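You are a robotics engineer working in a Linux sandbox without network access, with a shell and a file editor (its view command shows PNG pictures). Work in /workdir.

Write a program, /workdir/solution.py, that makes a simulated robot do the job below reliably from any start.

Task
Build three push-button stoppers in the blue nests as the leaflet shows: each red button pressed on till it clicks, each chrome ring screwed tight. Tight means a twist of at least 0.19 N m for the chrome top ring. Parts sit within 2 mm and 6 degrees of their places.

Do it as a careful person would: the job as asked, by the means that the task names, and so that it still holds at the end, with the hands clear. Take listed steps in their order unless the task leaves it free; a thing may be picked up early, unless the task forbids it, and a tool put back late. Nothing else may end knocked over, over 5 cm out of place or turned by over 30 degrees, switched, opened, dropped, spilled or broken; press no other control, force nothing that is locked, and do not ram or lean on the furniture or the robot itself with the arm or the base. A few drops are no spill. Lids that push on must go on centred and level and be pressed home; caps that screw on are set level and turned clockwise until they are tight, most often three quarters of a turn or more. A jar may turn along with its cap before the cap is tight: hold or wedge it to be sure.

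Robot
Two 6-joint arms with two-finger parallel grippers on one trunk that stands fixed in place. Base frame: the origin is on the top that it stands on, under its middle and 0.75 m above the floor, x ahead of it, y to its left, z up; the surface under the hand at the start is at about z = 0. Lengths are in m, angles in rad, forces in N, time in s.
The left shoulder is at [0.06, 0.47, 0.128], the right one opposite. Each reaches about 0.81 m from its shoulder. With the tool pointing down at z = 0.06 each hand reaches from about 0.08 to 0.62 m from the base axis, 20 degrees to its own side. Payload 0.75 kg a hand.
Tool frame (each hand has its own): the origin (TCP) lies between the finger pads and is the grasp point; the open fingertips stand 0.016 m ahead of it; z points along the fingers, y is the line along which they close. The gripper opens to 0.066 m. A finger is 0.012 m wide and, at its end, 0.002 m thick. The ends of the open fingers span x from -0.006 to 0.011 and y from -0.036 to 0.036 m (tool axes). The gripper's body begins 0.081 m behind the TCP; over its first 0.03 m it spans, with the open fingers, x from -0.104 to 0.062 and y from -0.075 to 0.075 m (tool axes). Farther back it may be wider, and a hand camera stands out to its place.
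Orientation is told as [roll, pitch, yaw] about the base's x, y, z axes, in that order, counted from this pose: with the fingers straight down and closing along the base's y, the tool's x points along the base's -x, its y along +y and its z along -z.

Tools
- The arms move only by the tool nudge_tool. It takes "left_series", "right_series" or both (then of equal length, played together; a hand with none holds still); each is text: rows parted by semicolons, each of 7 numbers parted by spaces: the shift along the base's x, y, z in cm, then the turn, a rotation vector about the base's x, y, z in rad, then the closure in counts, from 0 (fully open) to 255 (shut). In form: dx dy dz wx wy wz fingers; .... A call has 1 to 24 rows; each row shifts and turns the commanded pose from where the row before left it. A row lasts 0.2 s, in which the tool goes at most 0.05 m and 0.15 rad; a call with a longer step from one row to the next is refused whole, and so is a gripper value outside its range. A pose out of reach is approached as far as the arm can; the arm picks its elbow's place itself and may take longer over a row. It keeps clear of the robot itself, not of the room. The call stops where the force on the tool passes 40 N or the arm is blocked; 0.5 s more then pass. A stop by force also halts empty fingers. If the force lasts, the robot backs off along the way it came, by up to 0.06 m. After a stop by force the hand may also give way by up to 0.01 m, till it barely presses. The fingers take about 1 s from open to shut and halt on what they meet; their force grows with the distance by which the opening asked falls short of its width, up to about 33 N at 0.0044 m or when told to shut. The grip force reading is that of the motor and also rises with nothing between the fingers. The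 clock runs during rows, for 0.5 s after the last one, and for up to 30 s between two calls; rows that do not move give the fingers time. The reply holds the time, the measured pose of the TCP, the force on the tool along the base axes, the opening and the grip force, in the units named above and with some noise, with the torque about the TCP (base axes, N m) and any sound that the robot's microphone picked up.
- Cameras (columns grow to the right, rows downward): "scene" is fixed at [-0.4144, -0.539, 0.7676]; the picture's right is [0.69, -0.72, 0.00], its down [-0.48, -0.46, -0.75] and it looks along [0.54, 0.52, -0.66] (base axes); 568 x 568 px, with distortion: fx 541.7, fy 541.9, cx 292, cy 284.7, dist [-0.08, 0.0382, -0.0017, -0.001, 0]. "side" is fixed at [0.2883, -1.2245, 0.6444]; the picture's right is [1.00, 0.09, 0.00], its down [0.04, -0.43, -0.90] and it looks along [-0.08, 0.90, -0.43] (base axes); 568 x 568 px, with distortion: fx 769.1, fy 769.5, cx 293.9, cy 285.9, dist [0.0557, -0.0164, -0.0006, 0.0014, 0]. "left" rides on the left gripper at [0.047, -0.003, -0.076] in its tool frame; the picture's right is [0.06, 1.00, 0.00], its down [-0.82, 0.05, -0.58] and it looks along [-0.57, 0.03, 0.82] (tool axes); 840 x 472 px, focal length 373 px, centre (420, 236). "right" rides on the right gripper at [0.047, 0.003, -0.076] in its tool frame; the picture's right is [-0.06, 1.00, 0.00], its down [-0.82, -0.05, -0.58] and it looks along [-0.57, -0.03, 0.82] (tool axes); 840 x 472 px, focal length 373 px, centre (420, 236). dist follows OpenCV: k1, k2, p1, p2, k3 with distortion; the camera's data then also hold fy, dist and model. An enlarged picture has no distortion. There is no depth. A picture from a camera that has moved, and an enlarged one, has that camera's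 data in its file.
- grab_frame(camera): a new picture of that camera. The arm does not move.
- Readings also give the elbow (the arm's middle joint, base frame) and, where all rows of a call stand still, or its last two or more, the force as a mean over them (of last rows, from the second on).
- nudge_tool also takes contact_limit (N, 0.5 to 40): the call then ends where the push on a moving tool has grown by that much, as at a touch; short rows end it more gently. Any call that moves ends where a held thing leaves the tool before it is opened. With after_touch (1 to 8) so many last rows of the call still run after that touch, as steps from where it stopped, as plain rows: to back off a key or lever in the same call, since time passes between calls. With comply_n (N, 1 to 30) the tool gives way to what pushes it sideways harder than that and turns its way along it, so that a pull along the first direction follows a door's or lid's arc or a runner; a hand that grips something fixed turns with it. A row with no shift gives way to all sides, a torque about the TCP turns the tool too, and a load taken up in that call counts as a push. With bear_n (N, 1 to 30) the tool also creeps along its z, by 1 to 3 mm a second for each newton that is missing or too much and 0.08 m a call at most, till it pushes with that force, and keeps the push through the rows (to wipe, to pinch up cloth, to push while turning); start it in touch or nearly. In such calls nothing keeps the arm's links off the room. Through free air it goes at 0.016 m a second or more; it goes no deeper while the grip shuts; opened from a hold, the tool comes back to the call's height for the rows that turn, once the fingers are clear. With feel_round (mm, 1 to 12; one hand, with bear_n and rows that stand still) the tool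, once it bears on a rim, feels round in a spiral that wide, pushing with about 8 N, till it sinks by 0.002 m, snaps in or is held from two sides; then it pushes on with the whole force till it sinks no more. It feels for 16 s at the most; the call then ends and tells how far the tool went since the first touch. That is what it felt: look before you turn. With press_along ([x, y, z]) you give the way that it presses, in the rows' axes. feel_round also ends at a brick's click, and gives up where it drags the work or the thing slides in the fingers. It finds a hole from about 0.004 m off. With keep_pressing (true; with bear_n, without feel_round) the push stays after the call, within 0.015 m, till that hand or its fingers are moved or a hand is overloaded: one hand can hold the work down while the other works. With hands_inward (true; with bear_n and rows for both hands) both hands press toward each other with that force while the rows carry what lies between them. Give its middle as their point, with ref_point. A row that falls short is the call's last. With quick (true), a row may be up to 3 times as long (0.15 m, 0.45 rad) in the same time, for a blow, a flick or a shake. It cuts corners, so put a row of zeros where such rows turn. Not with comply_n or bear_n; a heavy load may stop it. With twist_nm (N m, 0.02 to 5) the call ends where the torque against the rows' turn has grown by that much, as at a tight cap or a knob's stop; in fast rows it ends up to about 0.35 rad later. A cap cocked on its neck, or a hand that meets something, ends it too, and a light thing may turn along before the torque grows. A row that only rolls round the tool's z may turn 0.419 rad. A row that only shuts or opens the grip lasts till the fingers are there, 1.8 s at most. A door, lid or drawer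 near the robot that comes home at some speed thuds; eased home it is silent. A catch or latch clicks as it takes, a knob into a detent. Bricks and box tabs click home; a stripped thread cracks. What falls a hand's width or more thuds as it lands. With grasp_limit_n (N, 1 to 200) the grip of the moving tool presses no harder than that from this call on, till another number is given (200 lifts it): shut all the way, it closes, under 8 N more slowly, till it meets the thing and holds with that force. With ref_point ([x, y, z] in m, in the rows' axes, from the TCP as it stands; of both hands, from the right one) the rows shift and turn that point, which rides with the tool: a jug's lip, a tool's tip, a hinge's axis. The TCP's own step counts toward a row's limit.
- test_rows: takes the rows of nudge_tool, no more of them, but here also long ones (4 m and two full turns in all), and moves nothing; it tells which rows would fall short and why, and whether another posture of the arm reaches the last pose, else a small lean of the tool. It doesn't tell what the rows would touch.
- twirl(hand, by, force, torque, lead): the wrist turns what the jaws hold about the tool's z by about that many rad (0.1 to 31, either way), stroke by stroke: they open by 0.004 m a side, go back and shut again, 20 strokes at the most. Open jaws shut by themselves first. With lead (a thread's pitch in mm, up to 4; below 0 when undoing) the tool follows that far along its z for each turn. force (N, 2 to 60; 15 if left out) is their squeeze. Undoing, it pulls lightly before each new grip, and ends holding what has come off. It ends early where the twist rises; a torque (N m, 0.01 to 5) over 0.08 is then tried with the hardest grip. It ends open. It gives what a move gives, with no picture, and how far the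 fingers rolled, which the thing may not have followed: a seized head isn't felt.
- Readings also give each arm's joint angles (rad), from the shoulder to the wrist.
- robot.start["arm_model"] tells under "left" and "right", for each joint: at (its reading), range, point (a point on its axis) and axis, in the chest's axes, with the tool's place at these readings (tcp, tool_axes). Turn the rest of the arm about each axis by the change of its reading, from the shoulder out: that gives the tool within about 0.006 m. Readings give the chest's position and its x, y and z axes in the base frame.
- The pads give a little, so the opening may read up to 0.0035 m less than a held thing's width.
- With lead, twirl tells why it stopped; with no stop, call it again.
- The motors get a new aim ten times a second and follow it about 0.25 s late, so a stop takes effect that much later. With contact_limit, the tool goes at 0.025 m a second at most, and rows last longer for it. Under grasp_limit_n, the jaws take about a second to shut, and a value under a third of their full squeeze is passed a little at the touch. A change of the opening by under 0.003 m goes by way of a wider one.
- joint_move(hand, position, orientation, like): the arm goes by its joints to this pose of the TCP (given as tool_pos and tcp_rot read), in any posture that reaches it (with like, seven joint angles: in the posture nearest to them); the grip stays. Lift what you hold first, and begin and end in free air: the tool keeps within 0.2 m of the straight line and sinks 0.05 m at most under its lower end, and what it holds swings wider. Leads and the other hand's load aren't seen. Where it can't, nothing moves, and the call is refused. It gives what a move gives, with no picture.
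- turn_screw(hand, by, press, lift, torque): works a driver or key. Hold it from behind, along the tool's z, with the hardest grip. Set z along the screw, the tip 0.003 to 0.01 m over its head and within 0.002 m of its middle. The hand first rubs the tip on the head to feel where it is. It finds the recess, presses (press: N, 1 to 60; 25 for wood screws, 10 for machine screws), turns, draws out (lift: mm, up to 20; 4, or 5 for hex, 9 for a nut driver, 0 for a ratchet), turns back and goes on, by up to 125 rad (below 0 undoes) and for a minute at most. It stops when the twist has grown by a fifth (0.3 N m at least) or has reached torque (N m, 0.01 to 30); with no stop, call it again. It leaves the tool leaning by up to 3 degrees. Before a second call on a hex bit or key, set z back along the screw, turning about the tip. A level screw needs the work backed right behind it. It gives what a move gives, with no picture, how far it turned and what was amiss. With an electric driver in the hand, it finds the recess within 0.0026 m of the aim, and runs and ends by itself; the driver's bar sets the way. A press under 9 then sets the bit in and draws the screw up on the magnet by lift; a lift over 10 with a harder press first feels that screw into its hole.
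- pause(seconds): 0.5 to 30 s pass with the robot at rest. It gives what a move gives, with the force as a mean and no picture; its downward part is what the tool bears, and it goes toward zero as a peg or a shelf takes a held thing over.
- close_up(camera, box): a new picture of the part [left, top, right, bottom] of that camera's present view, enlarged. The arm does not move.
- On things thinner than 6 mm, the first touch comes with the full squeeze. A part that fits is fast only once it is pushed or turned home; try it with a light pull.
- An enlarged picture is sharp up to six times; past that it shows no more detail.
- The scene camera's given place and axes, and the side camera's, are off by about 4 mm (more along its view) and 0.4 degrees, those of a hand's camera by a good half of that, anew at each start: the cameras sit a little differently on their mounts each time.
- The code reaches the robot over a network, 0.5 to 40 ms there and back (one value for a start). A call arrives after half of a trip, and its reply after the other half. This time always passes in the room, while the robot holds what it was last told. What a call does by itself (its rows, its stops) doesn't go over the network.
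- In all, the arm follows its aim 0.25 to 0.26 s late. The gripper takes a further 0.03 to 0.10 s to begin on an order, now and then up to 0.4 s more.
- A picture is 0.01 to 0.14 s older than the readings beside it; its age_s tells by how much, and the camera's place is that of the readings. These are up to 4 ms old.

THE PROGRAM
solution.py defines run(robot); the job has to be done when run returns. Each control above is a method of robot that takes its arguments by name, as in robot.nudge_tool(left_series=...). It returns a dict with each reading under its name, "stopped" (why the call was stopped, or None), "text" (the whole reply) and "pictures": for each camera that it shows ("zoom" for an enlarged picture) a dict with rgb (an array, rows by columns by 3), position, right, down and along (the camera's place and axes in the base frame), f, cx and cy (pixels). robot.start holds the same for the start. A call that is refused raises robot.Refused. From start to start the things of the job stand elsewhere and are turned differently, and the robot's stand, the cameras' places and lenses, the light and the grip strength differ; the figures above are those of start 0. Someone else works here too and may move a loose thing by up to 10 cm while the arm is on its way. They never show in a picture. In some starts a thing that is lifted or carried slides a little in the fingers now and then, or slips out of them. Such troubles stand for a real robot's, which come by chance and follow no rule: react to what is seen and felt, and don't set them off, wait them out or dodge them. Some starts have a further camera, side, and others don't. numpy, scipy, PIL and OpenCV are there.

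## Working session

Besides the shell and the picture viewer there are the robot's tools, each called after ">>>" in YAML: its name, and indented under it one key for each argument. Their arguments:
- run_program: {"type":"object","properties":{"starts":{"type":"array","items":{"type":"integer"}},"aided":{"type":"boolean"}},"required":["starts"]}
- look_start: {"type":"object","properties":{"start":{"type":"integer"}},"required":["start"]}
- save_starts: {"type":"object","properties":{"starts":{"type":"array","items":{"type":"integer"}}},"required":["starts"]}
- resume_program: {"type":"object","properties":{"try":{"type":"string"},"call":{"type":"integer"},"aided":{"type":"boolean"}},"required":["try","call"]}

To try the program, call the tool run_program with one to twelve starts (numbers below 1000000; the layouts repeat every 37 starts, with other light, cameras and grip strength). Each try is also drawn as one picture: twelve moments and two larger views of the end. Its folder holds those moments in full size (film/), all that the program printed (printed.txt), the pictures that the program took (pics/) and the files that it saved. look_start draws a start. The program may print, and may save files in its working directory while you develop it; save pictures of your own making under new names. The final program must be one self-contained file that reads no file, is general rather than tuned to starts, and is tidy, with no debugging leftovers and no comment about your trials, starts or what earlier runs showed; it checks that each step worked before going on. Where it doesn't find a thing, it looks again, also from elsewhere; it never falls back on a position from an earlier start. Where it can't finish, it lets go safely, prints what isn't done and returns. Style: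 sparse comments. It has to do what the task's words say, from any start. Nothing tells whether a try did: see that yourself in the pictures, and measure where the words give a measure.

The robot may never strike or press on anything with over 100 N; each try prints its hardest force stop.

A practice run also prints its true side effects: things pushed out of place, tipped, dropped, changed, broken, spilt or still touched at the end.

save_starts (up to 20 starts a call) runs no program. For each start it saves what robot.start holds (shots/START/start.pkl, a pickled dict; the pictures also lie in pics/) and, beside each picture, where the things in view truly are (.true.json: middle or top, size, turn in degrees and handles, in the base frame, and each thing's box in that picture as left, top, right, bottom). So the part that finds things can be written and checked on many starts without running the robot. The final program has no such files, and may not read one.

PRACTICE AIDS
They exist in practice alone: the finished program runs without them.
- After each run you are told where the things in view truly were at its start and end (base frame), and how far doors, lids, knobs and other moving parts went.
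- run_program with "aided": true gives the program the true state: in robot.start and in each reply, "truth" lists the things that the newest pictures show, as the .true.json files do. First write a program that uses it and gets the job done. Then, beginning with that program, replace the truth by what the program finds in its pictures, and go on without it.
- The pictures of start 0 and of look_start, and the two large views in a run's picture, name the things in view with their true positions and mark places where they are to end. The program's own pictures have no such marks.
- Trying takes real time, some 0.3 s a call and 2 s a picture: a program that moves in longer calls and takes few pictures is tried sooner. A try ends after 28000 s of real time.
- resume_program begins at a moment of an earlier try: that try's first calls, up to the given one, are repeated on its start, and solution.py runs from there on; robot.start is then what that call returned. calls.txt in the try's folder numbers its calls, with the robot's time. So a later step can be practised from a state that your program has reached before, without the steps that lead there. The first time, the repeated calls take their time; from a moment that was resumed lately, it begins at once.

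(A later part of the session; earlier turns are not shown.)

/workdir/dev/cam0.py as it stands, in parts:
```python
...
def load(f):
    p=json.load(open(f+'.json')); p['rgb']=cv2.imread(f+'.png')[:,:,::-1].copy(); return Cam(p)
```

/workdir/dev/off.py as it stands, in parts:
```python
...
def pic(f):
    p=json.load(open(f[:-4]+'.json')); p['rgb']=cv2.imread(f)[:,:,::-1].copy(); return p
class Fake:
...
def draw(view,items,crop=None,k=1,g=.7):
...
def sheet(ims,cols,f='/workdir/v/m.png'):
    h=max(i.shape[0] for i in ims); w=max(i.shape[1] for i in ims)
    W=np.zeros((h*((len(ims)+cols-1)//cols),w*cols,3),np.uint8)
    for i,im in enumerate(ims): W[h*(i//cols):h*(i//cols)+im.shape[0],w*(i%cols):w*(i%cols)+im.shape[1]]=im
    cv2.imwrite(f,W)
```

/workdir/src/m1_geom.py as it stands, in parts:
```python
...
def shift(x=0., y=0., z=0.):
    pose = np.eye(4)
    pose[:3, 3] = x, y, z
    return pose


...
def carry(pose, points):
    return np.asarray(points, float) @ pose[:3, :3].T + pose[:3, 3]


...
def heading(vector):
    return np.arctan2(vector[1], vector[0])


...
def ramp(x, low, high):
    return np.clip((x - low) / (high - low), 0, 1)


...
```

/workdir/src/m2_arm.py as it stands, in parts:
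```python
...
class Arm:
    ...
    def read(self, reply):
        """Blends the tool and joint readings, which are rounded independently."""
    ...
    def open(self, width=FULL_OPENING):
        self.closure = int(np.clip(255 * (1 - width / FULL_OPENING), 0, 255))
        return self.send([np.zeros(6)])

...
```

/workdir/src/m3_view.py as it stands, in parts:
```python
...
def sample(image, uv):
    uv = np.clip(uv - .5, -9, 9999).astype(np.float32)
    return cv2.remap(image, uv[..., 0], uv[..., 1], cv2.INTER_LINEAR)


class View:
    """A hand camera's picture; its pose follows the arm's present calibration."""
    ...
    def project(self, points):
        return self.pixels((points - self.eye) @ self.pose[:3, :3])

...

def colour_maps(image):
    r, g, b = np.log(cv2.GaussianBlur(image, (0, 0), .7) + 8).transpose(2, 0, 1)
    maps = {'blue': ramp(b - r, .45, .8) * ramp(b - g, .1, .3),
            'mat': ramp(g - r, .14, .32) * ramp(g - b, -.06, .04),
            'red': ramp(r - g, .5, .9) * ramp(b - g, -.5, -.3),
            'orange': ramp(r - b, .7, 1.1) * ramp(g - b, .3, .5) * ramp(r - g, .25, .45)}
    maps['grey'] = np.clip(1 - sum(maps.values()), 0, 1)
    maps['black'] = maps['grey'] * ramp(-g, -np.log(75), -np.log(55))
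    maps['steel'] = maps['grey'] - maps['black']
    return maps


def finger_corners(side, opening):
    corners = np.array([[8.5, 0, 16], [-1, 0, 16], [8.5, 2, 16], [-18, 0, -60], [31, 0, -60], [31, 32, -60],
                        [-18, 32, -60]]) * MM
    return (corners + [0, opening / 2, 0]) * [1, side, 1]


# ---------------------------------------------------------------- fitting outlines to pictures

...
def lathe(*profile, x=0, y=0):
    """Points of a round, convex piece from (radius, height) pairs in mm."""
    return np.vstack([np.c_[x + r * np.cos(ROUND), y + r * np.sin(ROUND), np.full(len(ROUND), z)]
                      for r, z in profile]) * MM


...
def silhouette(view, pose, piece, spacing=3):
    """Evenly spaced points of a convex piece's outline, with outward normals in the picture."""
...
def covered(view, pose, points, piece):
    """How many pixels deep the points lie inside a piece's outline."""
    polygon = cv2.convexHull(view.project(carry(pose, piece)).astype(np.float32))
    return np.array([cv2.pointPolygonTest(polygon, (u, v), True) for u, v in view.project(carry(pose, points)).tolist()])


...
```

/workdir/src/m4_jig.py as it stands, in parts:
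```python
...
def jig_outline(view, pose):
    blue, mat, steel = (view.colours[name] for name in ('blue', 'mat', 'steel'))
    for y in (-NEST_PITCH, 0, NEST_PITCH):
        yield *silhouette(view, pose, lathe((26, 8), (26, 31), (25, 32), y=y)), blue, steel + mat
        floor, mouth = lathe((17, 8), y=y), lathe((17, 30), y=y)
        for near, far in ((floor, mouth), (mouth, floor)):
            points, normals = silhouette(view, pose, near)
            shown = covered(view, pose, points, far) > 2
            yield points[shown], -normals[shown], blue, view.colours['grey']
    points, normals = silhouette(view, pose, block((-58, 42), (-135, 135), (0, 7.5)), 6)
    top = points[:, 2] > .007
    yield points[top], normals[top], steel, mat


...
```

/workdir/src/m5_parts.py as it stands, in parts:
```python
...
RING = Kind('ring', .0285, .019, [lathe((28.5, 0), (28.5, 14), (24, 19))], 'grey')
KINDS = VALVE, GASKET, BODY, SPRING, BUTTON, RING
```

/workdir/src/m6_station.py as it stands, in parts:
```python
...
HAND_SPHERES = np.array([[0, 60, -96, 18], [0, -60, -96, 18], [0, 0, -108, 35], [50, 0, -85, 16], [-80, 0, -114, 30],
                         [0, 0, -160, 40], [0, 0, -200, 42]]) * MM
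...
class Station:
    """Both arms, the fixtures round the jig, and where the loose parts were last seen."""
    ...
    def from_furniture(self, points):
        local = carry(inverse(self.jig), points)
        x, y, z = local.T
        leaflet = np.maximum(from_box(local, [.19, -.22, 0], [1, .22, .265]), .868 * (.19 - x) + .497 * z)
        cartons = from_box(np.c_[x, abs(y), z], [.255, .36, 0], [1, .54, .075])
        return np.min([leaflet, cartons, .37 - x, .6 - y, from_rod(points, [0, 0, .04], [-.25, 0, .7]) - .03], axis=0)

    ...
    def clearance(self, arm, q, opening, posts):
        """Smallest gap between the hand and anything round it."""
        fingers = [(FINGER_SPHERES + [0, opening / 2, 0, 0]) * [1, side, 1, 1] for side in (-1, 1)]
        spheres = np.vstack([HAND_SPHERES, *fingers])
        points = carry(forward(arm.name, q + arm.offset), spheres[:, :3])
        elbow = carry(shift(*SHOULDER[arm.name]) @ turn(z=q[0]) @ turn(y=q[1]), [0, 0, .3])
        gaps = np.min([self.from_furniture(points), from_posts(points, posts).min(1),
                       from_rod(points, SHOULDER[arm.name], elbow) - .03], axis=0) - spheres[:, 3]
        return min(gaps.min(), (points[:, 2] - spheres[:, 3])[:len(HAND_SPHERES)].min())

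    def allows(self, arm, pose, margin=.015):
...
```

>>> run_program:
  starts: [0,38,41,12,51,18]
  aided: true

```text
start 0: the program ran to its end; ended at 105 s after 46 calls; force stops 0; side effects: none; picture: runs/012_start0/film.png
truly, at the start (base frame, m): white stopper valve middle [0.085, -0.021, 0.031], turned 144.0 degrees; orange valve gasket middle [0.265, 0.32, 0.036], turned -90.0 degrees; black stopper body middle [0.286, 0.462, 0.021], turned -46.0 degrees; small steel spring middle [0.499, -0.355, 0.011], turned -7.0 degrees; white stopper valve middle [0.082, 0.137, 0.031], turned 79.0 degrees; orange valve gasket middle [0.265, 0.25, 0.036], turned -90.0 degrees; black stopper body middle [-0.014, 0.164, 0.021], turned -70.0 degrees; small steel spring middle [0.338, -0.008, 0.011], turned 24.0 degrees; white stopper valve middle [0.389, 0.219, 0.031], turned -71.0 degrees; orange valve gasket middle [0.265, 0.18, 0.036], turned -90.0 degrees; black stopper body middle [0.302, 0.086, 0.021], turned -132.0 degrees; small steel spring middle [0.065, -0.075, 0.011], turned -24.0 degrees; red push button middle [0.089, -0.14, 0.008], turned 68.0 degrees; chrome top ring middle [0.34, -0.066, 0.01], turned 171.0 degrees; red push button middle [0.157, -0.226, 0.008], turned -167.0 degrees; chrome top ring middle [0.428, -0.355, 0.01], turned 9.0 degrees
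truly, at the end (base frame, m): white stopper valve middle [0.085, -0.021, 0.031], turned 144.0 degrees; orange valve gasket middle [0.265, 0.32, 0.036], turned -90.0 degrees; black stopper body middle [0.286, 0.462, 0.021], turned -46.0 degrees; small steel spring middle [0.499, -0.355, 0.011], turned -7.0 degrees; white stopper valve middle [0.082, 0.137, 0.031], turned 79.0 degrees; orange valve gasket middle [0.265, 0.25, 0.036], turned -90.0 degrees; black stopper body middle [-0.014, 0.164, 0.021], turned -70.0 degrees; small steel spring middle [0.338, -0.008, 0.011], turned 24.0 degrees; white stopper valve middle [0.389, 0.219, 0.031], turned -71.0 degrees; orange valve gasket middle [0.265, 0.18, 0.036], turned -90.0 degrees; black stopper body middle [0.302, 0.086, 0.021], turned -132.0 degrees; small steel spring middle [0.065, -0.075, 0.011], turned -24.0 degrees; red push button middle [0.089, -0.14, 0.008], turned 68.0 degrees; chrome top ring middle [0.34, -0.066, 0.01], turned 171.0 degrees; red push button middle [0.157, -0.226, 0.008], turned -167.0 degrees; chrome top ring middle [0.428, -0.355, 0.01], turned 9.0 degrees
cal [ 0.2292 -0.0293] 38
Traceback (most recent call last):
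  File "solution.py", line 723, in run
    try: _run(Spy(robot))
         ~~~~^^^^^^^^^^^^
  File "solution.py", line 685, in run
    S.survey(lambda:False); print('survey',robot.n,len(T)); note('surveyed')
    ~~~~~~~~^^^^^^^^^^^^^^
  File "solution.py", line 671, in survey
    self.travel(active, pose)
    ~~~~~~~~~~~^^^^^^^^^^^^^^
  File "solution.py", line 593, in travel
    raise Failed(f'the {arm.name} arm was stopped on its way: {reply["stopped"]}')
<run_path>.Failed: the left arm was stopped on its way: stopped in row 8 (left hand): the arm was blocked (upper arm on something outside); the commanded pose is now the measured one

start 38: the program ran to its end; ended at 99 s after 44 calls; force stops 0; side effects: none; picture: runs/012_start38/film.png
truly, at the start (base frame, m): white stopper valve middle [0.278, 0.446, 0.031], turned -67.0 degrees; orange valve gasket middle [0.315, 0.32, 0.036], turned -90.0 degrees; black stopper body middle [0.184, 0.261, 0.021], turned 69.0 degrees; small steel spring middle [0.311, -0.395, 0.017], turned -164.0 degrees; white stopper valve middle [0.091, 0.037, 0.031], turned 1.0 degrees; orange valve gasket middle [0.315, 0.25, 0.036], turned -90.0 degrees; black stopper body middle [0.407, 0.094, 0.021], turned -65.0 degrees; small steel spring middle [0.412, -0.019, 0.011], turned -179.0 degrees; white stopper valve middle [0.431, -0.085, 0.031], turned -116.0 degrees; orange valve gasket middle [0.315, 0.18, 0.036], turned -90.0 degrees; black stopper body middle [0.469, 0.309, 0.021], turned 134.0 degrees; small steel spring middle [0.12, -0.076, 0.011], turned 153.0 degrees; red push button middle [0.159, 0.047, 0.008], turned -164.0 degrees; chrome top ring middle [0.381, -0.44, 0.01], turned -120.0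 degrees; red push button middle [0.345, -0.071, 0.008], turned -34.0 degrees; chrome top ring middle [0.435, -0.303, 0.01], turned -118.0 degrees
truly, at the end (base frame, m): white stopper valve middle [0.278, 0.446, 0.031], turned -67.0 degrees; orange valve gasket middle [0.315, 0.32, 0.036], turned -90.0 degrees; black stopper body middle [0.184, 0.261, 0.021], turned 69.0 degrees; small steel spring middle [0.311, -0.395, 0.017], turned -164.0 degrees; white stopper valve middle [0.091, 0.037, 0.031], turned 1.0 degrees; orange valve gasket middle [0.315, 0.25, 0.036], turned -90.0 degrees; black stopper body middle [0.407, 0.094, 0.021], turned -65.0 degrees; small steel spring middle [0.412, -0.019, 0.011], turned -179.0 degrees; white stopper valve middle [0.431, -0.085, 0.031], turned -116.0 degrees; orange valve gasket middle [0.315, 0.18, 0.036], turned -90.0 degrees; black stopper body middle [0.469, 0.309, 0.021], turned 134.0 degrees; small steel spring middle [0.12, -0.076, 0.011], turned 153.0 degrees; red push button middle [0.159, 0.047, 0.008], turned -164.0 degrees; chrome top ring middle [0.381, -0.44, 0.01], turned -120.0 degrees; red push button middle [0.345, -0.071, 0.008], turned -34.0 degrees; chrome top ring middle [0.435, -0.303, 0.01], turned -118.0 degrees
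cal [ 0.2685 -0.03  ] 38
Traceback (most recent call last):
  File "solution.py", line 723, in run
    try: _run(Spy(robot))
         ~~~~^^^^^^^^^^^^
  File "solution.py", line 685, in run
    S.survey(lambda:False); print('survey',robot.n,len(T)); note('surveyed')
    ~~~~~~~~^^^^^^^^^^^^^^
  File "solution.py", line 671, in survey
    self.travel(active, pose)
    ~~~~~~~~~~~^^^^^^^^^^^^^^
  File "solution.py", line 593, in travel
    raise Failed(f'the {arm.name} arm was stopped on its way: {reply["stopped"]}')
<run_path>.Failed: the left arm was stopped on its way: stopped in row 8 (left hand): the arm was blocked (upper arm on something outside); the commanded pose is now the measured one

start 41: the program ran to its end; ended at 329 s after 165 calls; force stops 0; side effects: none; picture: runs/012_start41/film.png
truly, at the start (base frame, m): white stopper valve middle [0.428, 0.376, 0.031], turned -66.0 degrees; orange valve gasket middle [0.365, 0.42, 0.036], turned -90.0 degrees; black stopper body middle [0.44, 0.531, 0.021], turned -112.0 degrees; small steel spring middle [0.426, -0.375, 0.011], turned 6.0 degrees; white stopper valve middle [0.323, 0.545, 0.031], turned -35.0 degrees; orange valve gasket middle [0.365, 0.35, 0.036], turned -90.0 degrees; black stopper body middle [0.234, 0.25, 0.021], turned 97.0 degrees; small steel spring middle [0.193, -0.061, 0.011], turned 7.0 degrees; white stopper valve middle [0.43, 0.281, 0.031], turned -21.0 degrees; orange valve gasket middle [0.365, 0.28, 0.036], turned -90.0 degrees; black stopper body middle [0.19, 0.083, 0.021], turned -60.0 degrees; small steel spring middle [0.573, -0.215, 0.011], turned -69.0 degrees; red push button middle [0.47, -0.007, 0.008], turned -139.0 degrees;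 chrome top ring middle [0.208, -0.155, 0.01], turned -133.0 degrees; red push button middle [0.292, -0.142, 0.008], turned 131.0 degrees; chrome top ring middle [0.14, -0.343, 0.01], turned -87.0 degrees
truly, at the end (base frame, m): white stopper valve middle [0.428, 0.376, 0.031], turned -66.0 degrees; orange valve gasket middle [0.365, 0.42, 0.036], turned -90.0 degrees; black stopper body middle [0.44, 0.531, 0.021], turned -112.0 degrees; small steel spring middle [0.426, -0.375, 0.011], turned 6.0 degrees; white stopper valve middle [0.323, 0.545, 0.031], turned -35.0 degrees; orange valve gasket middle [0.365, 0.35, 0.036], turned -90.0 degrees; black stopper body middle [0.234, 0.25, 0.021], turned 97.0 degrees; small steel spring middle [0.193, -0.061, 0.011], turned 7.0 degrees; white stopper valve middle [0.43, 0.281, 0.031], turned -21.0 degrees; orange valve gasket middle [0.365, 0.28, 0.036], turned -90.0 degrees; black stopper body middle [0.19, 0.083, 0.021], turned -60.0 degrees; small steel spring middle [0.573, -0.215, 0.011], turned -69.0 degrees; red push button middle [0.47, -0.007, 0.008], turned -139.0 degrees; chrome top ring middle [0.208, -0.155, 0.01], turned -133.0 degrees; red push button middle [0.292, -0.142, 0.008], turned 131.0 degrees; chrome top ring middle [0.14, -0.343, 0.01], turned -87.0 degrees
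cal [0.3282 0.0698] 38
survey 100 16

start 12: the program ran to its end; ended at 341 s after 165 calls; force stops 0; side effects: none; picture: runs/012_start12/film.png
truly, at the start (base frame, m): white stopper valve middle [0.488, 0.42, 0.031], turned -15.0 degrees; orange valve gasket middle [0.365, 0.37, 0.036], turned -90.0 degrees; black stopper body middle [0.291, 0.488, 0.021], turned 28.0 degrees; small steel spring middle [0.138, -0.283, 0.011], turned 114.0 degrees; white stopper valve middle [0.137, 0.159, 0.031], turned -176.0 degrees; orange valve gasket middle [0.365, 0.3, 0.036], turned -90.0 degrees; black stopper body middle [0.466, 0.31, 0.021], turned 34.0 degrees; small steel spring middle [0.292, -0.172, 0.011], turned -80.0 degrees; white stopper valve middle [0.401, 0.126, 0.031], turned -3.0 degrees; orange valve gasket middle [0.365, 0.23, 0.036], turned -90.0 degrees; black stopper body middle [0.448, 0.024, 0.021], turned 155.0 degrees; small steel spring middle [0.223, -0.286, 0.011], turned -24.0 degrees; red push button middle [0.495, -0.334, 0.008], turned -121.0 degrees; chrome top ring middle [0.18, -0.01, 0.01], turned 30.0 degrees; red push button middle [0.304, -0.389, 0.008], turned -37.0 degrees; chrome top ring middle [0.574, -0.161, 0.01], turned -58.0 degrees
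truly, at the end (base frame, m): white stopper valve middle [0.488, 0.42, 0.031], turned -15.0 degrees; orange valve gasket middle [0.365, 0.37, 0.036], turned -90.0 degrees; black stopper body middle [0.291, 0.488, 0.021], turned 28.0 degrees; small steel spring middle [0.138, -0.283, 0.011], turned 114.0 degrees; white stopper valve middle [0.137, 0.159, 0.031], turned -176.0 degrees; orange valve gasket middle [0.365, 0.3, 0.036], turned -90.0 degrees; black stopper body middle [0.466, 0.31, 0.021], turned 34.0 degrees; small steel spring middle [0.292, -0.172, 0.011], turned -80.0 degrees; white stopper valve middle [0.401, 0.126, 0.031], turned -3.0 degrees; orange valve gasket middle [0.365, 0.23, 0.036], turned -90.0 degrees; black stopper body middle [0.448, 0.024, 0.021], turned 155.0 degrees; small steel spring middle [0.223, -0.286, 0.011], turned -24.0 degrees; red push button middle [0.495, -0.334, 0.008], turned -121.0 degrees; chrome top ring middle [0.18, -0.01, 0.01], turned 30.0 degrees; red push button middle [0.304, -0.389, 0.008], turned -37.0 degrees; chrome top ring middle [0.574, -0.161, 0.01], turned -58.0 degrees
cal [0.3227 0.0208] 38
survey 102 16

start 51: the program ran to its end; ended at 355 s after 168 calls; force stops 0; side effects: none; picture: runs/012_start51/film.png
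truly, at the start (base frame, m): white stopper valve middle [0.511, 0.371, 0.031], turned -47.0 degrees; orange valve gasket middle [0.315, 0.42, 0.036], turned -90.0 degrees; black stopper body middle [0.399, 0.24, 0.021], turned 151.0 degrees; small steel spring middle [0.31, -0.244, 0.017], turned 101.0 degrees; white stopper valve middle [0.152, 0.262, 0.031], turned 70.0 degrees; orange valve gasket middle [0.315, 0.35, 0.036], turned -90.0 degrees; black stopper body middle [0.425, 0.415, 0.021], turned -170.0 degrees; small steel spring middle [0.078, -0.352, 0.011], turned -51.0 degrees; white stopper valve middle [0.17, 0.206, 0.031], turned -84.0 degrees; orange valve gasket middle [0.315, 0.28, 0.036], turned -90.0 degrees; black stopper body middle [0.216, 0.411, 0.021], turned 114.0 degrees; small steel spring middle [0.232, -0.131, 0.011], turned -2.0 degrees; red push button middle [0.397, 0.062, 0.008], turned 20.0 degrees; chrome top ring middle [0.177, -0.278, 0.01], turned -69.0 degrees; red push button middle [0.525, -0.195, 0.008], turned -32.0 degrees; chrome top ring middle [0.404, -0.239, 0.01], turned -78.0 degrees
truly, at the end (base frame, m): white stopper valve middle [0.511, 0.371, 0.031], turned -47.0 degrees; orange valve gasket middle [0.315, 0.42, 0.036], turned -90.0 degrees; black stopper body middle [0.399, 0.24, 0.021], turned 151.0 degrees; small steel spring middle [0.31, -0.244, 0.017], turned 101.0 degrees; white stopper valve middle [0.152, 0.262, 0.031], turned 70.0 degrees; orange valve gasket middle [0.315, 0.35, 0.036], turned -90.0 degrees; black stopper body middle [0.425, 0.415, 0.021], turned -170.0 degrees; small steel spring middle [0.078, -0.352, 0.011], turned -51.0 degrees; white stopper valve middle [0.17,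 0.206, 0.031], turned -84.0 degrees; orange valve gasket middle [0.315, 0.28, 0.036], turned -90.0 degrees; black stopper body middle [0.216, 0.411, 0.021], turned 114.0 degrees; small steel spring middle [0.232, -0.131, 0.011], turned -2.0 degrees; red push button middle [0.397, 0.062, 0.008], turned 20.0 degrees; chrome top ring middle [0.177, -0.278, 0.01], turned -69.0 degrees; red push button middle [0.525, -0.195, 0.008], turned -32.0 degrees; chrome top ring middle [0.404, -0.239, 0.01], turned -78.0 degrees
cal [0.2719 0.0717] 38
survey 101 16

start 18: the program ran to its end; ended at 353 s after 169 calls; force stops 0; side effects: none; picture: runs/012_start18/film.png
truly, at the start (base frame, m): white stopper valve middle [0.218, 0.474, 0.031], turned -128.0 degrees; orange valve gasket middle [0.365, 0.37, 0.036], turned -90.0 degrees; black stopper body middle [0.437, 0.212, 0.021], turned -123.0 degrees; small steel spring middle [0.164, -0.237, 0.011], turned 46.0 degrees; white stopper valve middle [0.435, 0.384, 0.031], turned 160.0 degrees; orange valve gasket middle [0.365, 0.3, 0.036], turned -90.0 degrees; black stopper body middle [0.408, 0.052, 0.021], turned -102.0 degrees; small steel spring middle [0.364, -0.139, 0.008], turned -1.0 degrees; white stopper valve middle [0.5, 0.469, 0.031], turned 56.0 degrees; orange valve gasket middle [0.365, 0.23, 0.036], turned -90.0 degrees; black stopper body middle [0.19, 0.1, 0.021], turned -124.0 degrees; small steel spring middle [0.28, -0.297, 0.011], turned -176.0 degrees; red push button middle [0.304, -0.421, 0.008], turned 10.0 degrees; chrome top ring middle [0.436, -0.129, 0.01], turned 135.0 degrees; red push button middle [0.432, -0.217, 0.008], turned 168.0 degrees; chrome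 top ring middle [0.507, -0.371, 0.01], turned -74.0 degrees
truly, at the end (base frame, m): white stopper valve middle [0.218, 0.474, 0.031], turned -128.0 degrees; orange valve gasket middle [0.365, 0.37, 0.036], turned -90.0 degrees; black stopper body middle [0.437, 0.212, 0.021], turned -123.0 degrees; small steel spring middle [0.164, -0.237, 0.011], turned 46.0 degrees; white stopper valve middle [0.435, 0.384, 0.031], turned 160.0 degrees; orange valve gasket middle [0.365, 0.3, 0.036], turned -90.0 degrees; black stopper body middle [0.408, 0.052, 0.021], turned -102.0 degrees; small steel spring middle [0.364, -0.139, 0.008], turned -1.0 degrees; white stopper valve middle [0.5, 0.469, 0.031], turned 56.0 degrees; orange valve gasket middle [0.365, 0.23, 0.036], turned -90.0 degrees; black stopper body middle [0.19, 0.1, 0.021], turned -124.0 degrees; small steel spring middle [0.28, -0.297, 0.011], turned -176.0 degrees; red push button middle [0.304, -0.421, 0.008], turned 10.0 degrees; chrome top ring middle [0.436, -0.129, 0.01], turned 135.0 degrees; red push button middle [0.432, -0.217, 0.008], turned 168.0 degrees; chrome top ring middle [0.507, -0.371, 0.01], turned -74.0 degrees
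cal [0.3284 0.0149] 38
survey 102 16
```

```bash
cd /workdir/dev && python3 - <<'E'
from off import *
np.set_printoptions(precision=3)
for r in ('012_start0','012_start38'):
    L=pickle.load(open(f'../runs/{r}/log.pkl','rb')); d=[l for l in L if l[0]=='nudge_tool'][-1][2]
    print(d['left_tool_pos'],d['left_elbow'],d['left_joint angles'],d['left_contact_force'])
for r in ('012_start0','012_start38','012_start41','012_start12','012_start51','012_start18'):
    L=pickle.load(open(f'../runs/{r}/log.pkl','rb')); E=np.array([l[2]['left_elbow'] for l in L if l[0]=='nudge_tool']); c=[l[2] for l in L if l[:2]==('note','cal')][0]
    print(r,E[:,1].max(),c['jig'][:2,3],heading(c['jig'][:,0]).round(4),[(a[0]*1000).round() for a in c['arms'].values()])
E
ls ../runs/012_start0/film
```

```text
[0.2347, 0.3676, 0.2264] [-0.0231, 0.5217, 0.4173] [0.524, -0.52, 0.0, 2.063, 0.007, 1.599, 0.01] [-1.5, 1.2, -2.2]
[0.2355, 0.355, 0.2286] [-0.0214, 0.526, 0.4175] [0.604, -0.529, 0.0, 2.063, -0.024, 1.559, 0.054] [-1.6, 2.7, -2.0]
012_start0 0.5217 [ 0.229 -0.029] 0.0058 [array([ 5., -1., -3.,  0.,  5.,  6.]), array([  7.,   3.,   7., -24., -39., -39.])]
012_start38 0.526 [ 0.268 -0.03 ] 0.0079 [array([ 12.,  -2.,   3., -22.,  56.,  56.]), array([11.,  3., -2., -6.,  8., 57.])]
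012_start41 0.5893 [0.328 0.07 ] -0.0035 [array([-15.,   6.,   0.,  51., -18., -25.]), array([ 10.,   6., -10., -39.,   8.,  -3.])]
012_start12 0.5665 [0.323 0.021] 0.0022 [array([  7.,   2.,   2.,  -9.,  17., -31.]), array([ -9.,   1.,   3.,  21.,   8., -31.])]
012_start51 0.5645 [0.272 0.072] 0.0124 [array([ 24.,  -3.,   8., -44.,  30.,  10.]), array([ -2.,  -1.,   4.,  40., -32.,  16.])]
012_start18 0.5712 [0.328 0.015] -0.0028 [array([ 25.,   1.,   5., -72.,  -2.,  25.]), array([  24.,   20.,    0., -108.,  -16.,   26.])]
00_0s.png
01_7s.png
02_14s.png
03_30s.png
04_39s.png
05_48s.png
06_57s.png
07_66s.png
08_76s.png
09_94s.png
10_103s.png
11_105s.png
```

```bash
cd /workdir && python3 - <<'E'
s=open('src/m6_station.py').read()
s=s.replace("""        return min(gaps.min(), (points[:, 2] - spheres[:, 3])[:len(HAND_SPHERES)].min())
""","""        over_table = (points[:, 2] - spheres[:, 3])[:len(HAND_SPHERES)]
        return min(gaps.min(), over_table.min(), self.from_furniture(elbow[None])[0] - .03)
""")
open('src/m6_station.py','w').write(s)
E
cat >> dev/off.py <<'E'
class Run:
    """replays views of a logged run"""
    def __init__(s,name):
        s.F=F=Fake('/workdir/runs/'+name); s.log=F.log; s.S=S=Station(F); s.name=name
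        cal=[l[2] for l in s.log if l[:2]==('note','cal')]
        if cal:
            S.jig=cal[0]['jig']
            for a in S.arms: a.offset,a.mount=cal[0]['arms'][a.name]
        s.arms={a.name:a for a in S.arms}; s.truth={}
        s.views=[]
        for i,l in enumerate(s.log):
            if l[:2]==('note','view'):
                tags={}
                for m in s.log[i+1:]:
                    if m[0]!='note' or m[1]=='view': break
                    tags[m[1]]=m[2]
                s.views.append(dict(l[2],i=i,tags=tags))
            elif l[0]!='note':
                for o in l[2].get('truth') or []: s.truth.setdefault(tuple(o['centre']),o)
    def view(s,d):
        if isinstance(d,int): d=[v for v in s.views if v['n']==d][0]
        a=s.arms[d['h']]; v=View(a,pic(f"{s.F.run}/pics/{d['n']:03d}_{d['h']}.png"),d['q'],d['w']); v.n=d['n']; return v
def kind_of(o): return [k for k in KINDS if o['name'].endswith(k.name) and (k is not RING or 'spring' not in o['name'])][0]
RUNS=['012_start41','012_start12','012_start51','012_start18']
E
cat > dev/h1.py <<'E'
from off import *
ims={k.name:[] for k in KINDS}
for r in RUNS:
    R=Run(r); seen={}
    for d in R.views:
        if 'hover' in d['tags']:
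            o=d['tags']['hover']['thing']; k=kind_of(o); seen[k.name]=seen.get(k.name,0)+1
            if seen[k.name] not in (1,4): continue
            v=R.view(d); u=v.project(np.array(o['centre'])); h={'body':95,'ring':85,'valve':70}.get(k.name,48)
            ims[k.name].append(cv2.resize(draw(v,[],(u[0]-h,u[1]-h,u[0]+h,u[1]+h),g=.75),(180,180),interpolation=cv2.INTER_CUBIC))
sheet(sum(ims.values(),[]),8)
E
cd dev && python3 h1.py
```

```text
Traceback (most recent call last):
  File "/workdir/dev/h1.py", line 9, in <module>
    v=R.view(d); u=v.project(np.array(o['centre'])); h={'body':95,'ring':85,'valve':70}.get(k.name,48)
  File "/workdir/dev/off.py", line 54, in view
    a=s.arms[d['h']]; v=View(a,pic(f"{s.F.run}/pics/{d['n']:03d}_{d['h']}.png"),d['q'],d['w']); v.n=d['n']; return v
                               ~~~^^^^^^^^^^^^^^^^^^^^^^^^^^^^^^^^^^^^^^^^^^^^^
  File "/workdir/dev/off.py", line 7, in pic
    p=json.load(open(f[:-4]+'.json')); p['rgb']=cv2.imread(f)[:,:,::-1].copy(); return p
                ~~~~^^^^^^^^^^^^^^^^
FileNotFoundError: [Errno 2] No such file or directory: '/workdir/runs/012_start41/pics/103_left.json'
```

View /workdir/v/m.png

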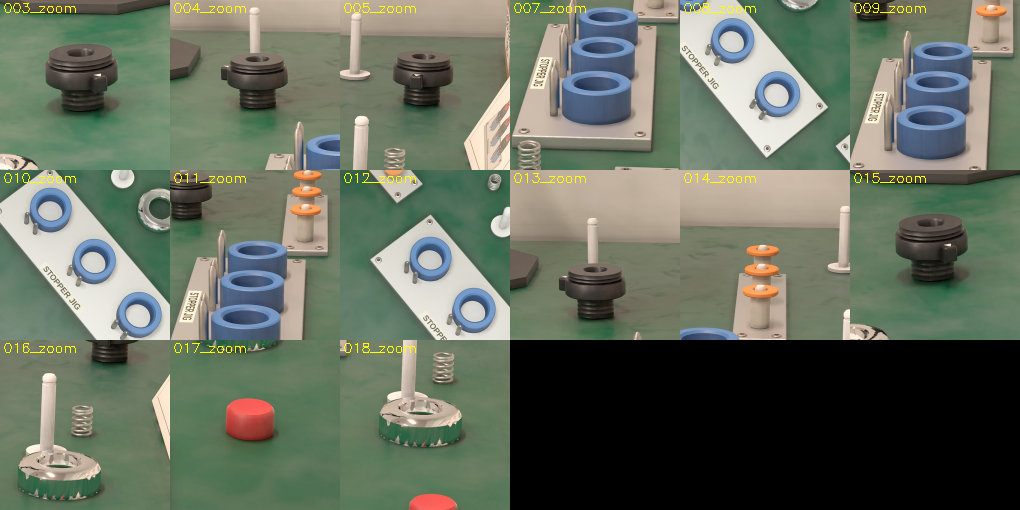

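```bash
cd /workdir && for r in 012_start41 012_start12 012_start18 012_start0; do ls runs/$r/pics/*.png | xargs -n1 basename | sed 's/.png//' | tr '\n' ' '; echo; done; ls runs/012_start41; df -h /workdir | tail -1; du -sh runs
```

```text
000_left 000_right 000_scene 000_side 004_left 006_left 009_left 011_left 014_left 016_left 019_left 021_left 024_left 028_right 030_right 033_right 035_right 038_right 040_right 043_right 045_right 048_right 050_right 053_right 055_right 059_left 061_left 064_left 066_left 070_right 074_right 076_right 079_right 081_right 086_left 089_left 091_left 095_left 097_left 099_left 104_right 108_right 110_right 114_right 116_right 120_left 123_left 127_left 129_left 131_left 134_left 136_left 138_left 140_left 142_left 145_left 147_left 149_left 153_left 155_left 157_left 159_left 162_left 164_left 166_left 169_right 172_right 174_right 176_right 178_right 180_right 183_right 185_right 187_right 189_right 191_right 194_right 196_right 
000_left 000_right 000_scene 000_side 004_left 006_left 009_left 011_left 014_left 016_left 019_left 021_left 024_left 028_right 031_right 033_right 036_right 038_right 041_right 044_right 046_right 049_right 051_right 054_right 057_left 060_left 062_left 065_left 067_left 071_right 074_right 076_right 080_left 083_left 086_left 090_right 092_right 097_right 102_left 106_right 108_right 110_right 115_left 118_left 121_left 124_left 127_right 131_left 133_left 135_left 137_left 140_left 142_left 144_left 146_left 149_left 151_left 153_left 157_left 159_left 161_left 163_left 165_left 168_left 170_left 173_right 175_right 178_right 180_right 182_right 184_right 187_right 189_right 191_right 193_right 195_right 198_right 
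000_left 000_right 000_scene 000_side 004_left 006_left 009_left 011_left 014_left 016_left 019_left 021_left 024_left 028_right 031_right 034_right 036_right 039_right 041_right 044_right 046_right 049_right 051_right 054_right 057_left 060_left 062_left 065_left 067_left 071_right 073_right 077_right 082_left 085_left 089_right 091_right 095_right 100_left 102_left 104_left 108_left 115_right 118_right 120_right 123_right 127_left 131_left 133_left 135_left 138_left 140_left 142_left 144_left 146_left 149_left 151_left 153_left 157_left 159_left 161_left 163_left 165_left 168_left 170_left 173_right 175_right 177_right 180_right 182_right 184_right 186_right 188_right 191_right 193_right 195_right 197_right 199_right 201_right 
000_left 000_right 000_scene 000_side 004_left 006_left 009_left 011_left 014_left 016_left 019_left 021_left 024_left 028_right 030_right 033_right 035_right 038_right 040_right 043_right 045_right 048_right 050_right 053_right 055_right 
calls.txt
film
film.png
log.pkl
pics
printed.txt
solution.py
/dev/vda        252G  1.8G   80G   3% /
320M	runs
```

```bash
cd /workdir/dev && python3 - <<'E'
s=open('off.py').read()
s=s.replace("""                for o in l[2].get('truth') or []: s.truth.setdefault(tuple(o['centre']),o)
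""","""                for o in l[2].get('truth') or []: s.truth.setdefault(tuple(o['centre']),o)
        fs=sorted([f for f in glob.glob(F.run+'/pics/*.png') if '/000_' not in f and f.endswith(('left.png','right.png'))],key=lambda f:int(os.path.basename(f).split('_')[0]))
        for d,f in zip(s.views,fs): d['f']=f; assert d['h'] in f
        if len(fs)!=len(s.views): print('views',len(s.views),'files',len(fs))
""").replace("""pic(f"{s.F.run}/pics/{d['n']:03d}_{d['h']}.png")""","pic(d['f'])")
open('off.py','w').write(s)
E
python3 h1.py; head -12 ../runs/012_start41/calls.txt | tr '\n' ';'; tail -2 ../runs/012_start41/calls.txt
```

```text
1 1.7 s nudge_tool;2 5.4 s nudge_tool;3 5.5 s grab_frame;4 8.9 s nudge_tool;5 8.9 s grab_frame;6 13.1 s nudge_tool;7 13.1 s grab_frame;8 17.0 s nudge_tool;9 17.0 s grab_frame;10 20.6 s nudge_tool;11 20.6 s grab_frame;12 25.0 s nudge_tool;164 328.5 s nudge_tool
165 328.5 s grab_frame
```

View /workdir/v/m.png

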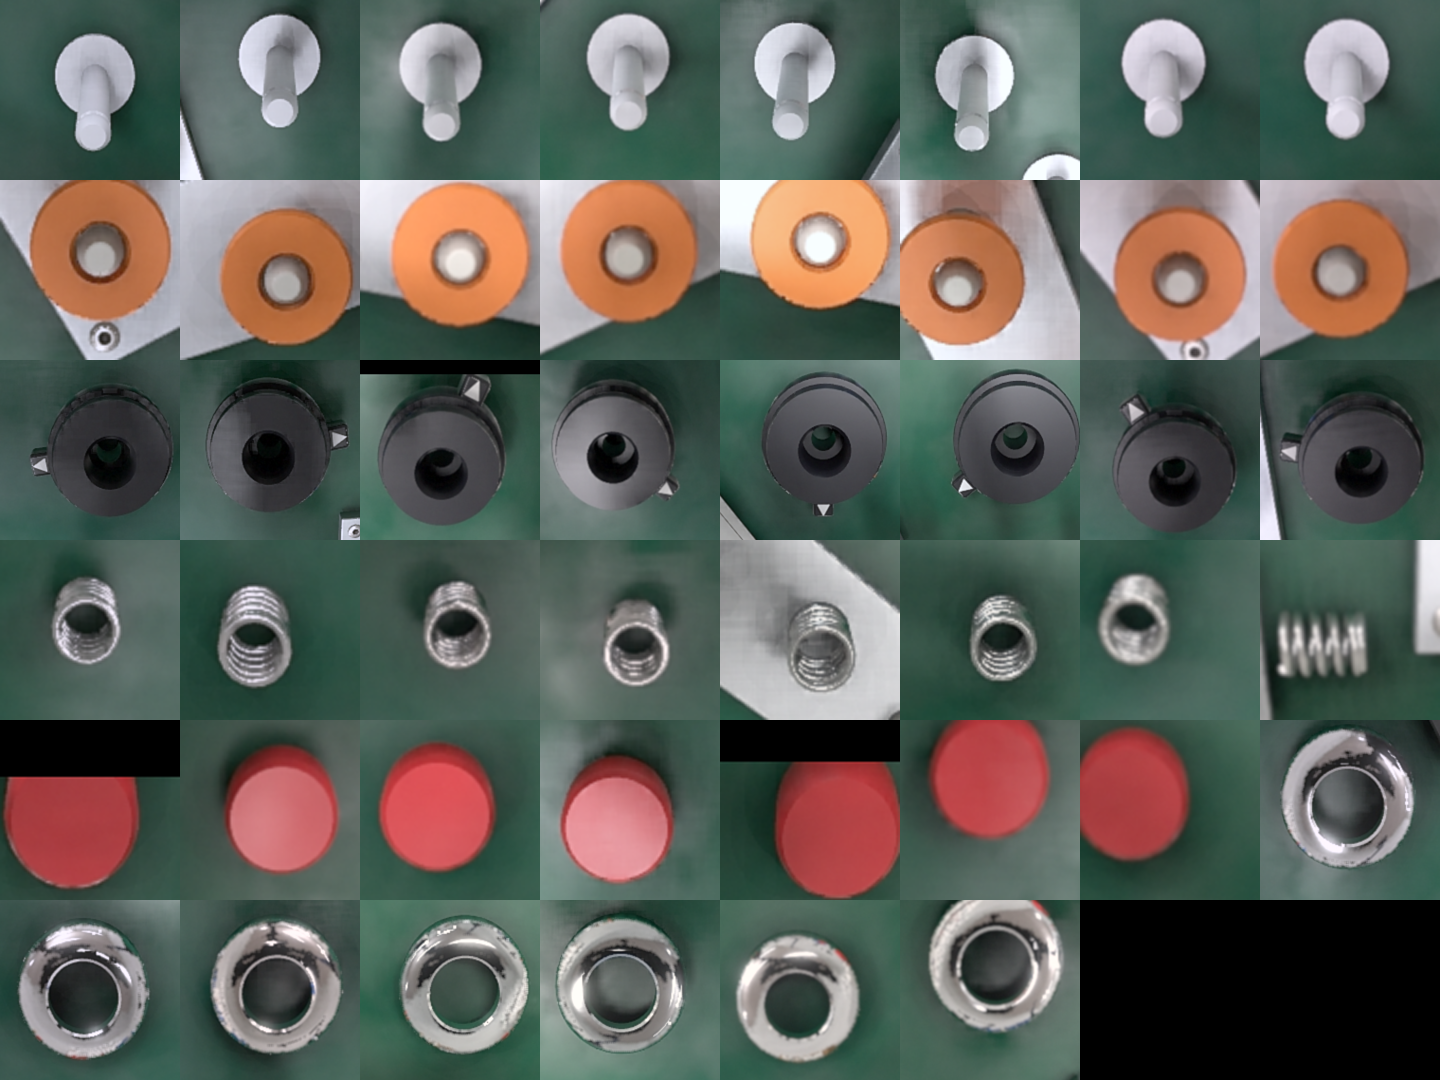

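```bash
cd /workdir && python3 - <<'E'
s=open('src/m3_view.py').read()
a=s.index('def colour_maps'); b=s.index('def finger_corners')
s=s[:a]+'''def colour_maps(image):
    """Soft masks of the colours that matter; black and steel are told apart against the mat's brightness."""
    r, g, b = np.log(cv2.GaussianBlur(image, (0, 0), .7) + 8).transpose(2, 0, 1)
    maps = {'blue': ramp(b - r, .45, .8) * ramp(b - g, .1, .3),
            'mat': ramp(g - r, .1, .24) * ramp(g - b, -.06, .04),
            'red': ramp(r - g, .3, .6) * ramp(b - g, -.4, -.2),
            'orange': ramp(r - b, .6, 1) * ramp(g - b, .25, .45) * ramp(r - g, .15, .35)}
    green = maps['mat'] > .9
    level = np.median(g[green]) if green.sum() > 2000 else np.log(75)
    sharp = np.log(image[..., 1] + 8)
    texture = cv2.blur(np.hypot(cv2.Sobel(sharp, -1, 1, 0), cv2.Sobel(sharp, -1, 0, 1)) / 8, (3, 3))
    maps['grey'] = np.clip(1 - sum(maps.values()), 0, 1)
    maps['steel'] = maps['grey'] * ramp(g - level, .15, .45)
    maps['black'] = maps['grey'] - maps['steel']
    maps['wire'] = maps['grey'] * ramp(texture, .02, .045) * ramp(cv2.dilate(g, np.ones((3, 3))) - level, -.1, .2)
    return maps


'''+s[b:]
open('src/m3_view.py','w').write(s)
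s=open('src/m4_jig.py').read()
s=s.replace("blue, steel + mat\n","blue, np.minimum(1 - blue, 1 - view.colours['black'] / 2)\n") if 0 else s
open('src/m4_jig.py','w').write(s)
E
cat > src/m5_parts.py <<'E'


# ---------------------------------------------------------------- parts

UPRIGHT = np.eye(4)


@dataclass(eq=False)
class Kind:
    """A part's frame has its origin in the middle of its foot, z along its axis, x toward the body's lug."""
    name: str
    radius: float
    height: float
    colour: str
    pieces: list
    hole: np.ndarray = None
    rests: list = field(default_factory=lambda: [UPRIGHT])

    def outline(self, view, pose):
        inner = view.colours[self.colour]
        outer = view.colours['mat'] if self.colour == 'steel' and False else 1 - inner
        for piece in self.pieces:
            points, normals = silhouette(view, pose, piece)
            for other in self.pieces:
                if other is not piece and len(points):
                    bare = covered(view, pose, points, other) < -.5
                    points, normals = points[bare], normals[bare]
            yield points, normals, inner, outer
        if self.hole is not None:
            points, normals = silhouette(view, pose, self.hole)
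            yield points, -normals, inner, outer


VALVE = Kind('valve', .015, .062, 'steel', [lathe((15, 0), (15, 4)), lathe((5, 4), (5, 60), (3, 62))])
GASKET = Kind('gasket', .0145, .004, 'orange', [lathe((14.5, 0), (14.5, 4))], rests=[shift(z=.034), UPRIGHT])
BODY = Kind('body', .027, .042, 'grey', [lathe((25, 20), (27, 22), (27, 32), (24.5, 41), (23.5, 42)),
                                        lathe((16.2, 0), (16.2, 20))])
SPRING = Kind('spring', .0083, .022, 'wire', [lathe((8.25, .5), (8.25, 21.5))])
BUTTON = Kind('button', .014, .016, 'red', [lathe((14, 0), (14, 14), (12.25, 16))])
RING = Kind('ring', .0285, .019, 'grey', [lathe((28.5, 14), (24, 19))], lathe((15.5, 17)))
KINDS = VALVE, GASKET, BODY, SPRING, BUTTON, RING


@dataclass(eq=False)
class Part:
    kind: Kind
    pose: np.ndarray
    quality: float = 0

    @property
    def middle(self):
        return carry(self.pose, [0, 0, self.kind.height / 2])

    @property
    def top(self):
        return carry(self.pose, np.vstack(self.kind.pieces))[:, 2].max()


def likely_places(view, kind, rest, cells):
    """Scores places on the table by the colours just inside and outside the outline a part would have there."""
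    inner = view.colours[kind.colour]
    corners = carry(rest, np.vstack(kind.pieces)[::4])
    height = corners[:, 2].mean()
    rough = sample(cv2.blur(inner * view.clear, (41, 41) if kind.hole is not None else (7, 7)),
                   view.project(cells + [0, 0, height])[None].reshape(len(cells), -1, 2))
    return rough
E
cat > dev/h2.py <<'E'
from off import *
ims=[]
for r,n in (('012_start51',(18,20,22)),('012_start18',(18,19,21)),('012_start12',(19,23,25))):
    R=Run(r)
    for k in n:
        v=R.view(R.views[k]); c=v.colours; im=np.zeros_like(v.image)
        for nm,col in (('mat',(0,110,0)),('blue',(255,0,0)),('red',(0,0,255)),('orange',(0,140,255)),('steel',(200,200,200)),('black',(50,20,50))): im+=c[nm][...,None]*col
        im=im*(1-c['wire'][...,None])+c['wire'][...,None]*(255,255,0)
        if k==n[0] or k==n[1]: ims+= [draw(v,[])[:260,60:780],im.astype(np.uint8)[:260,60:780]]
sheet(ims[:10],2)
E
cd dev && python3 h2.py
```

```text
(no output)
```

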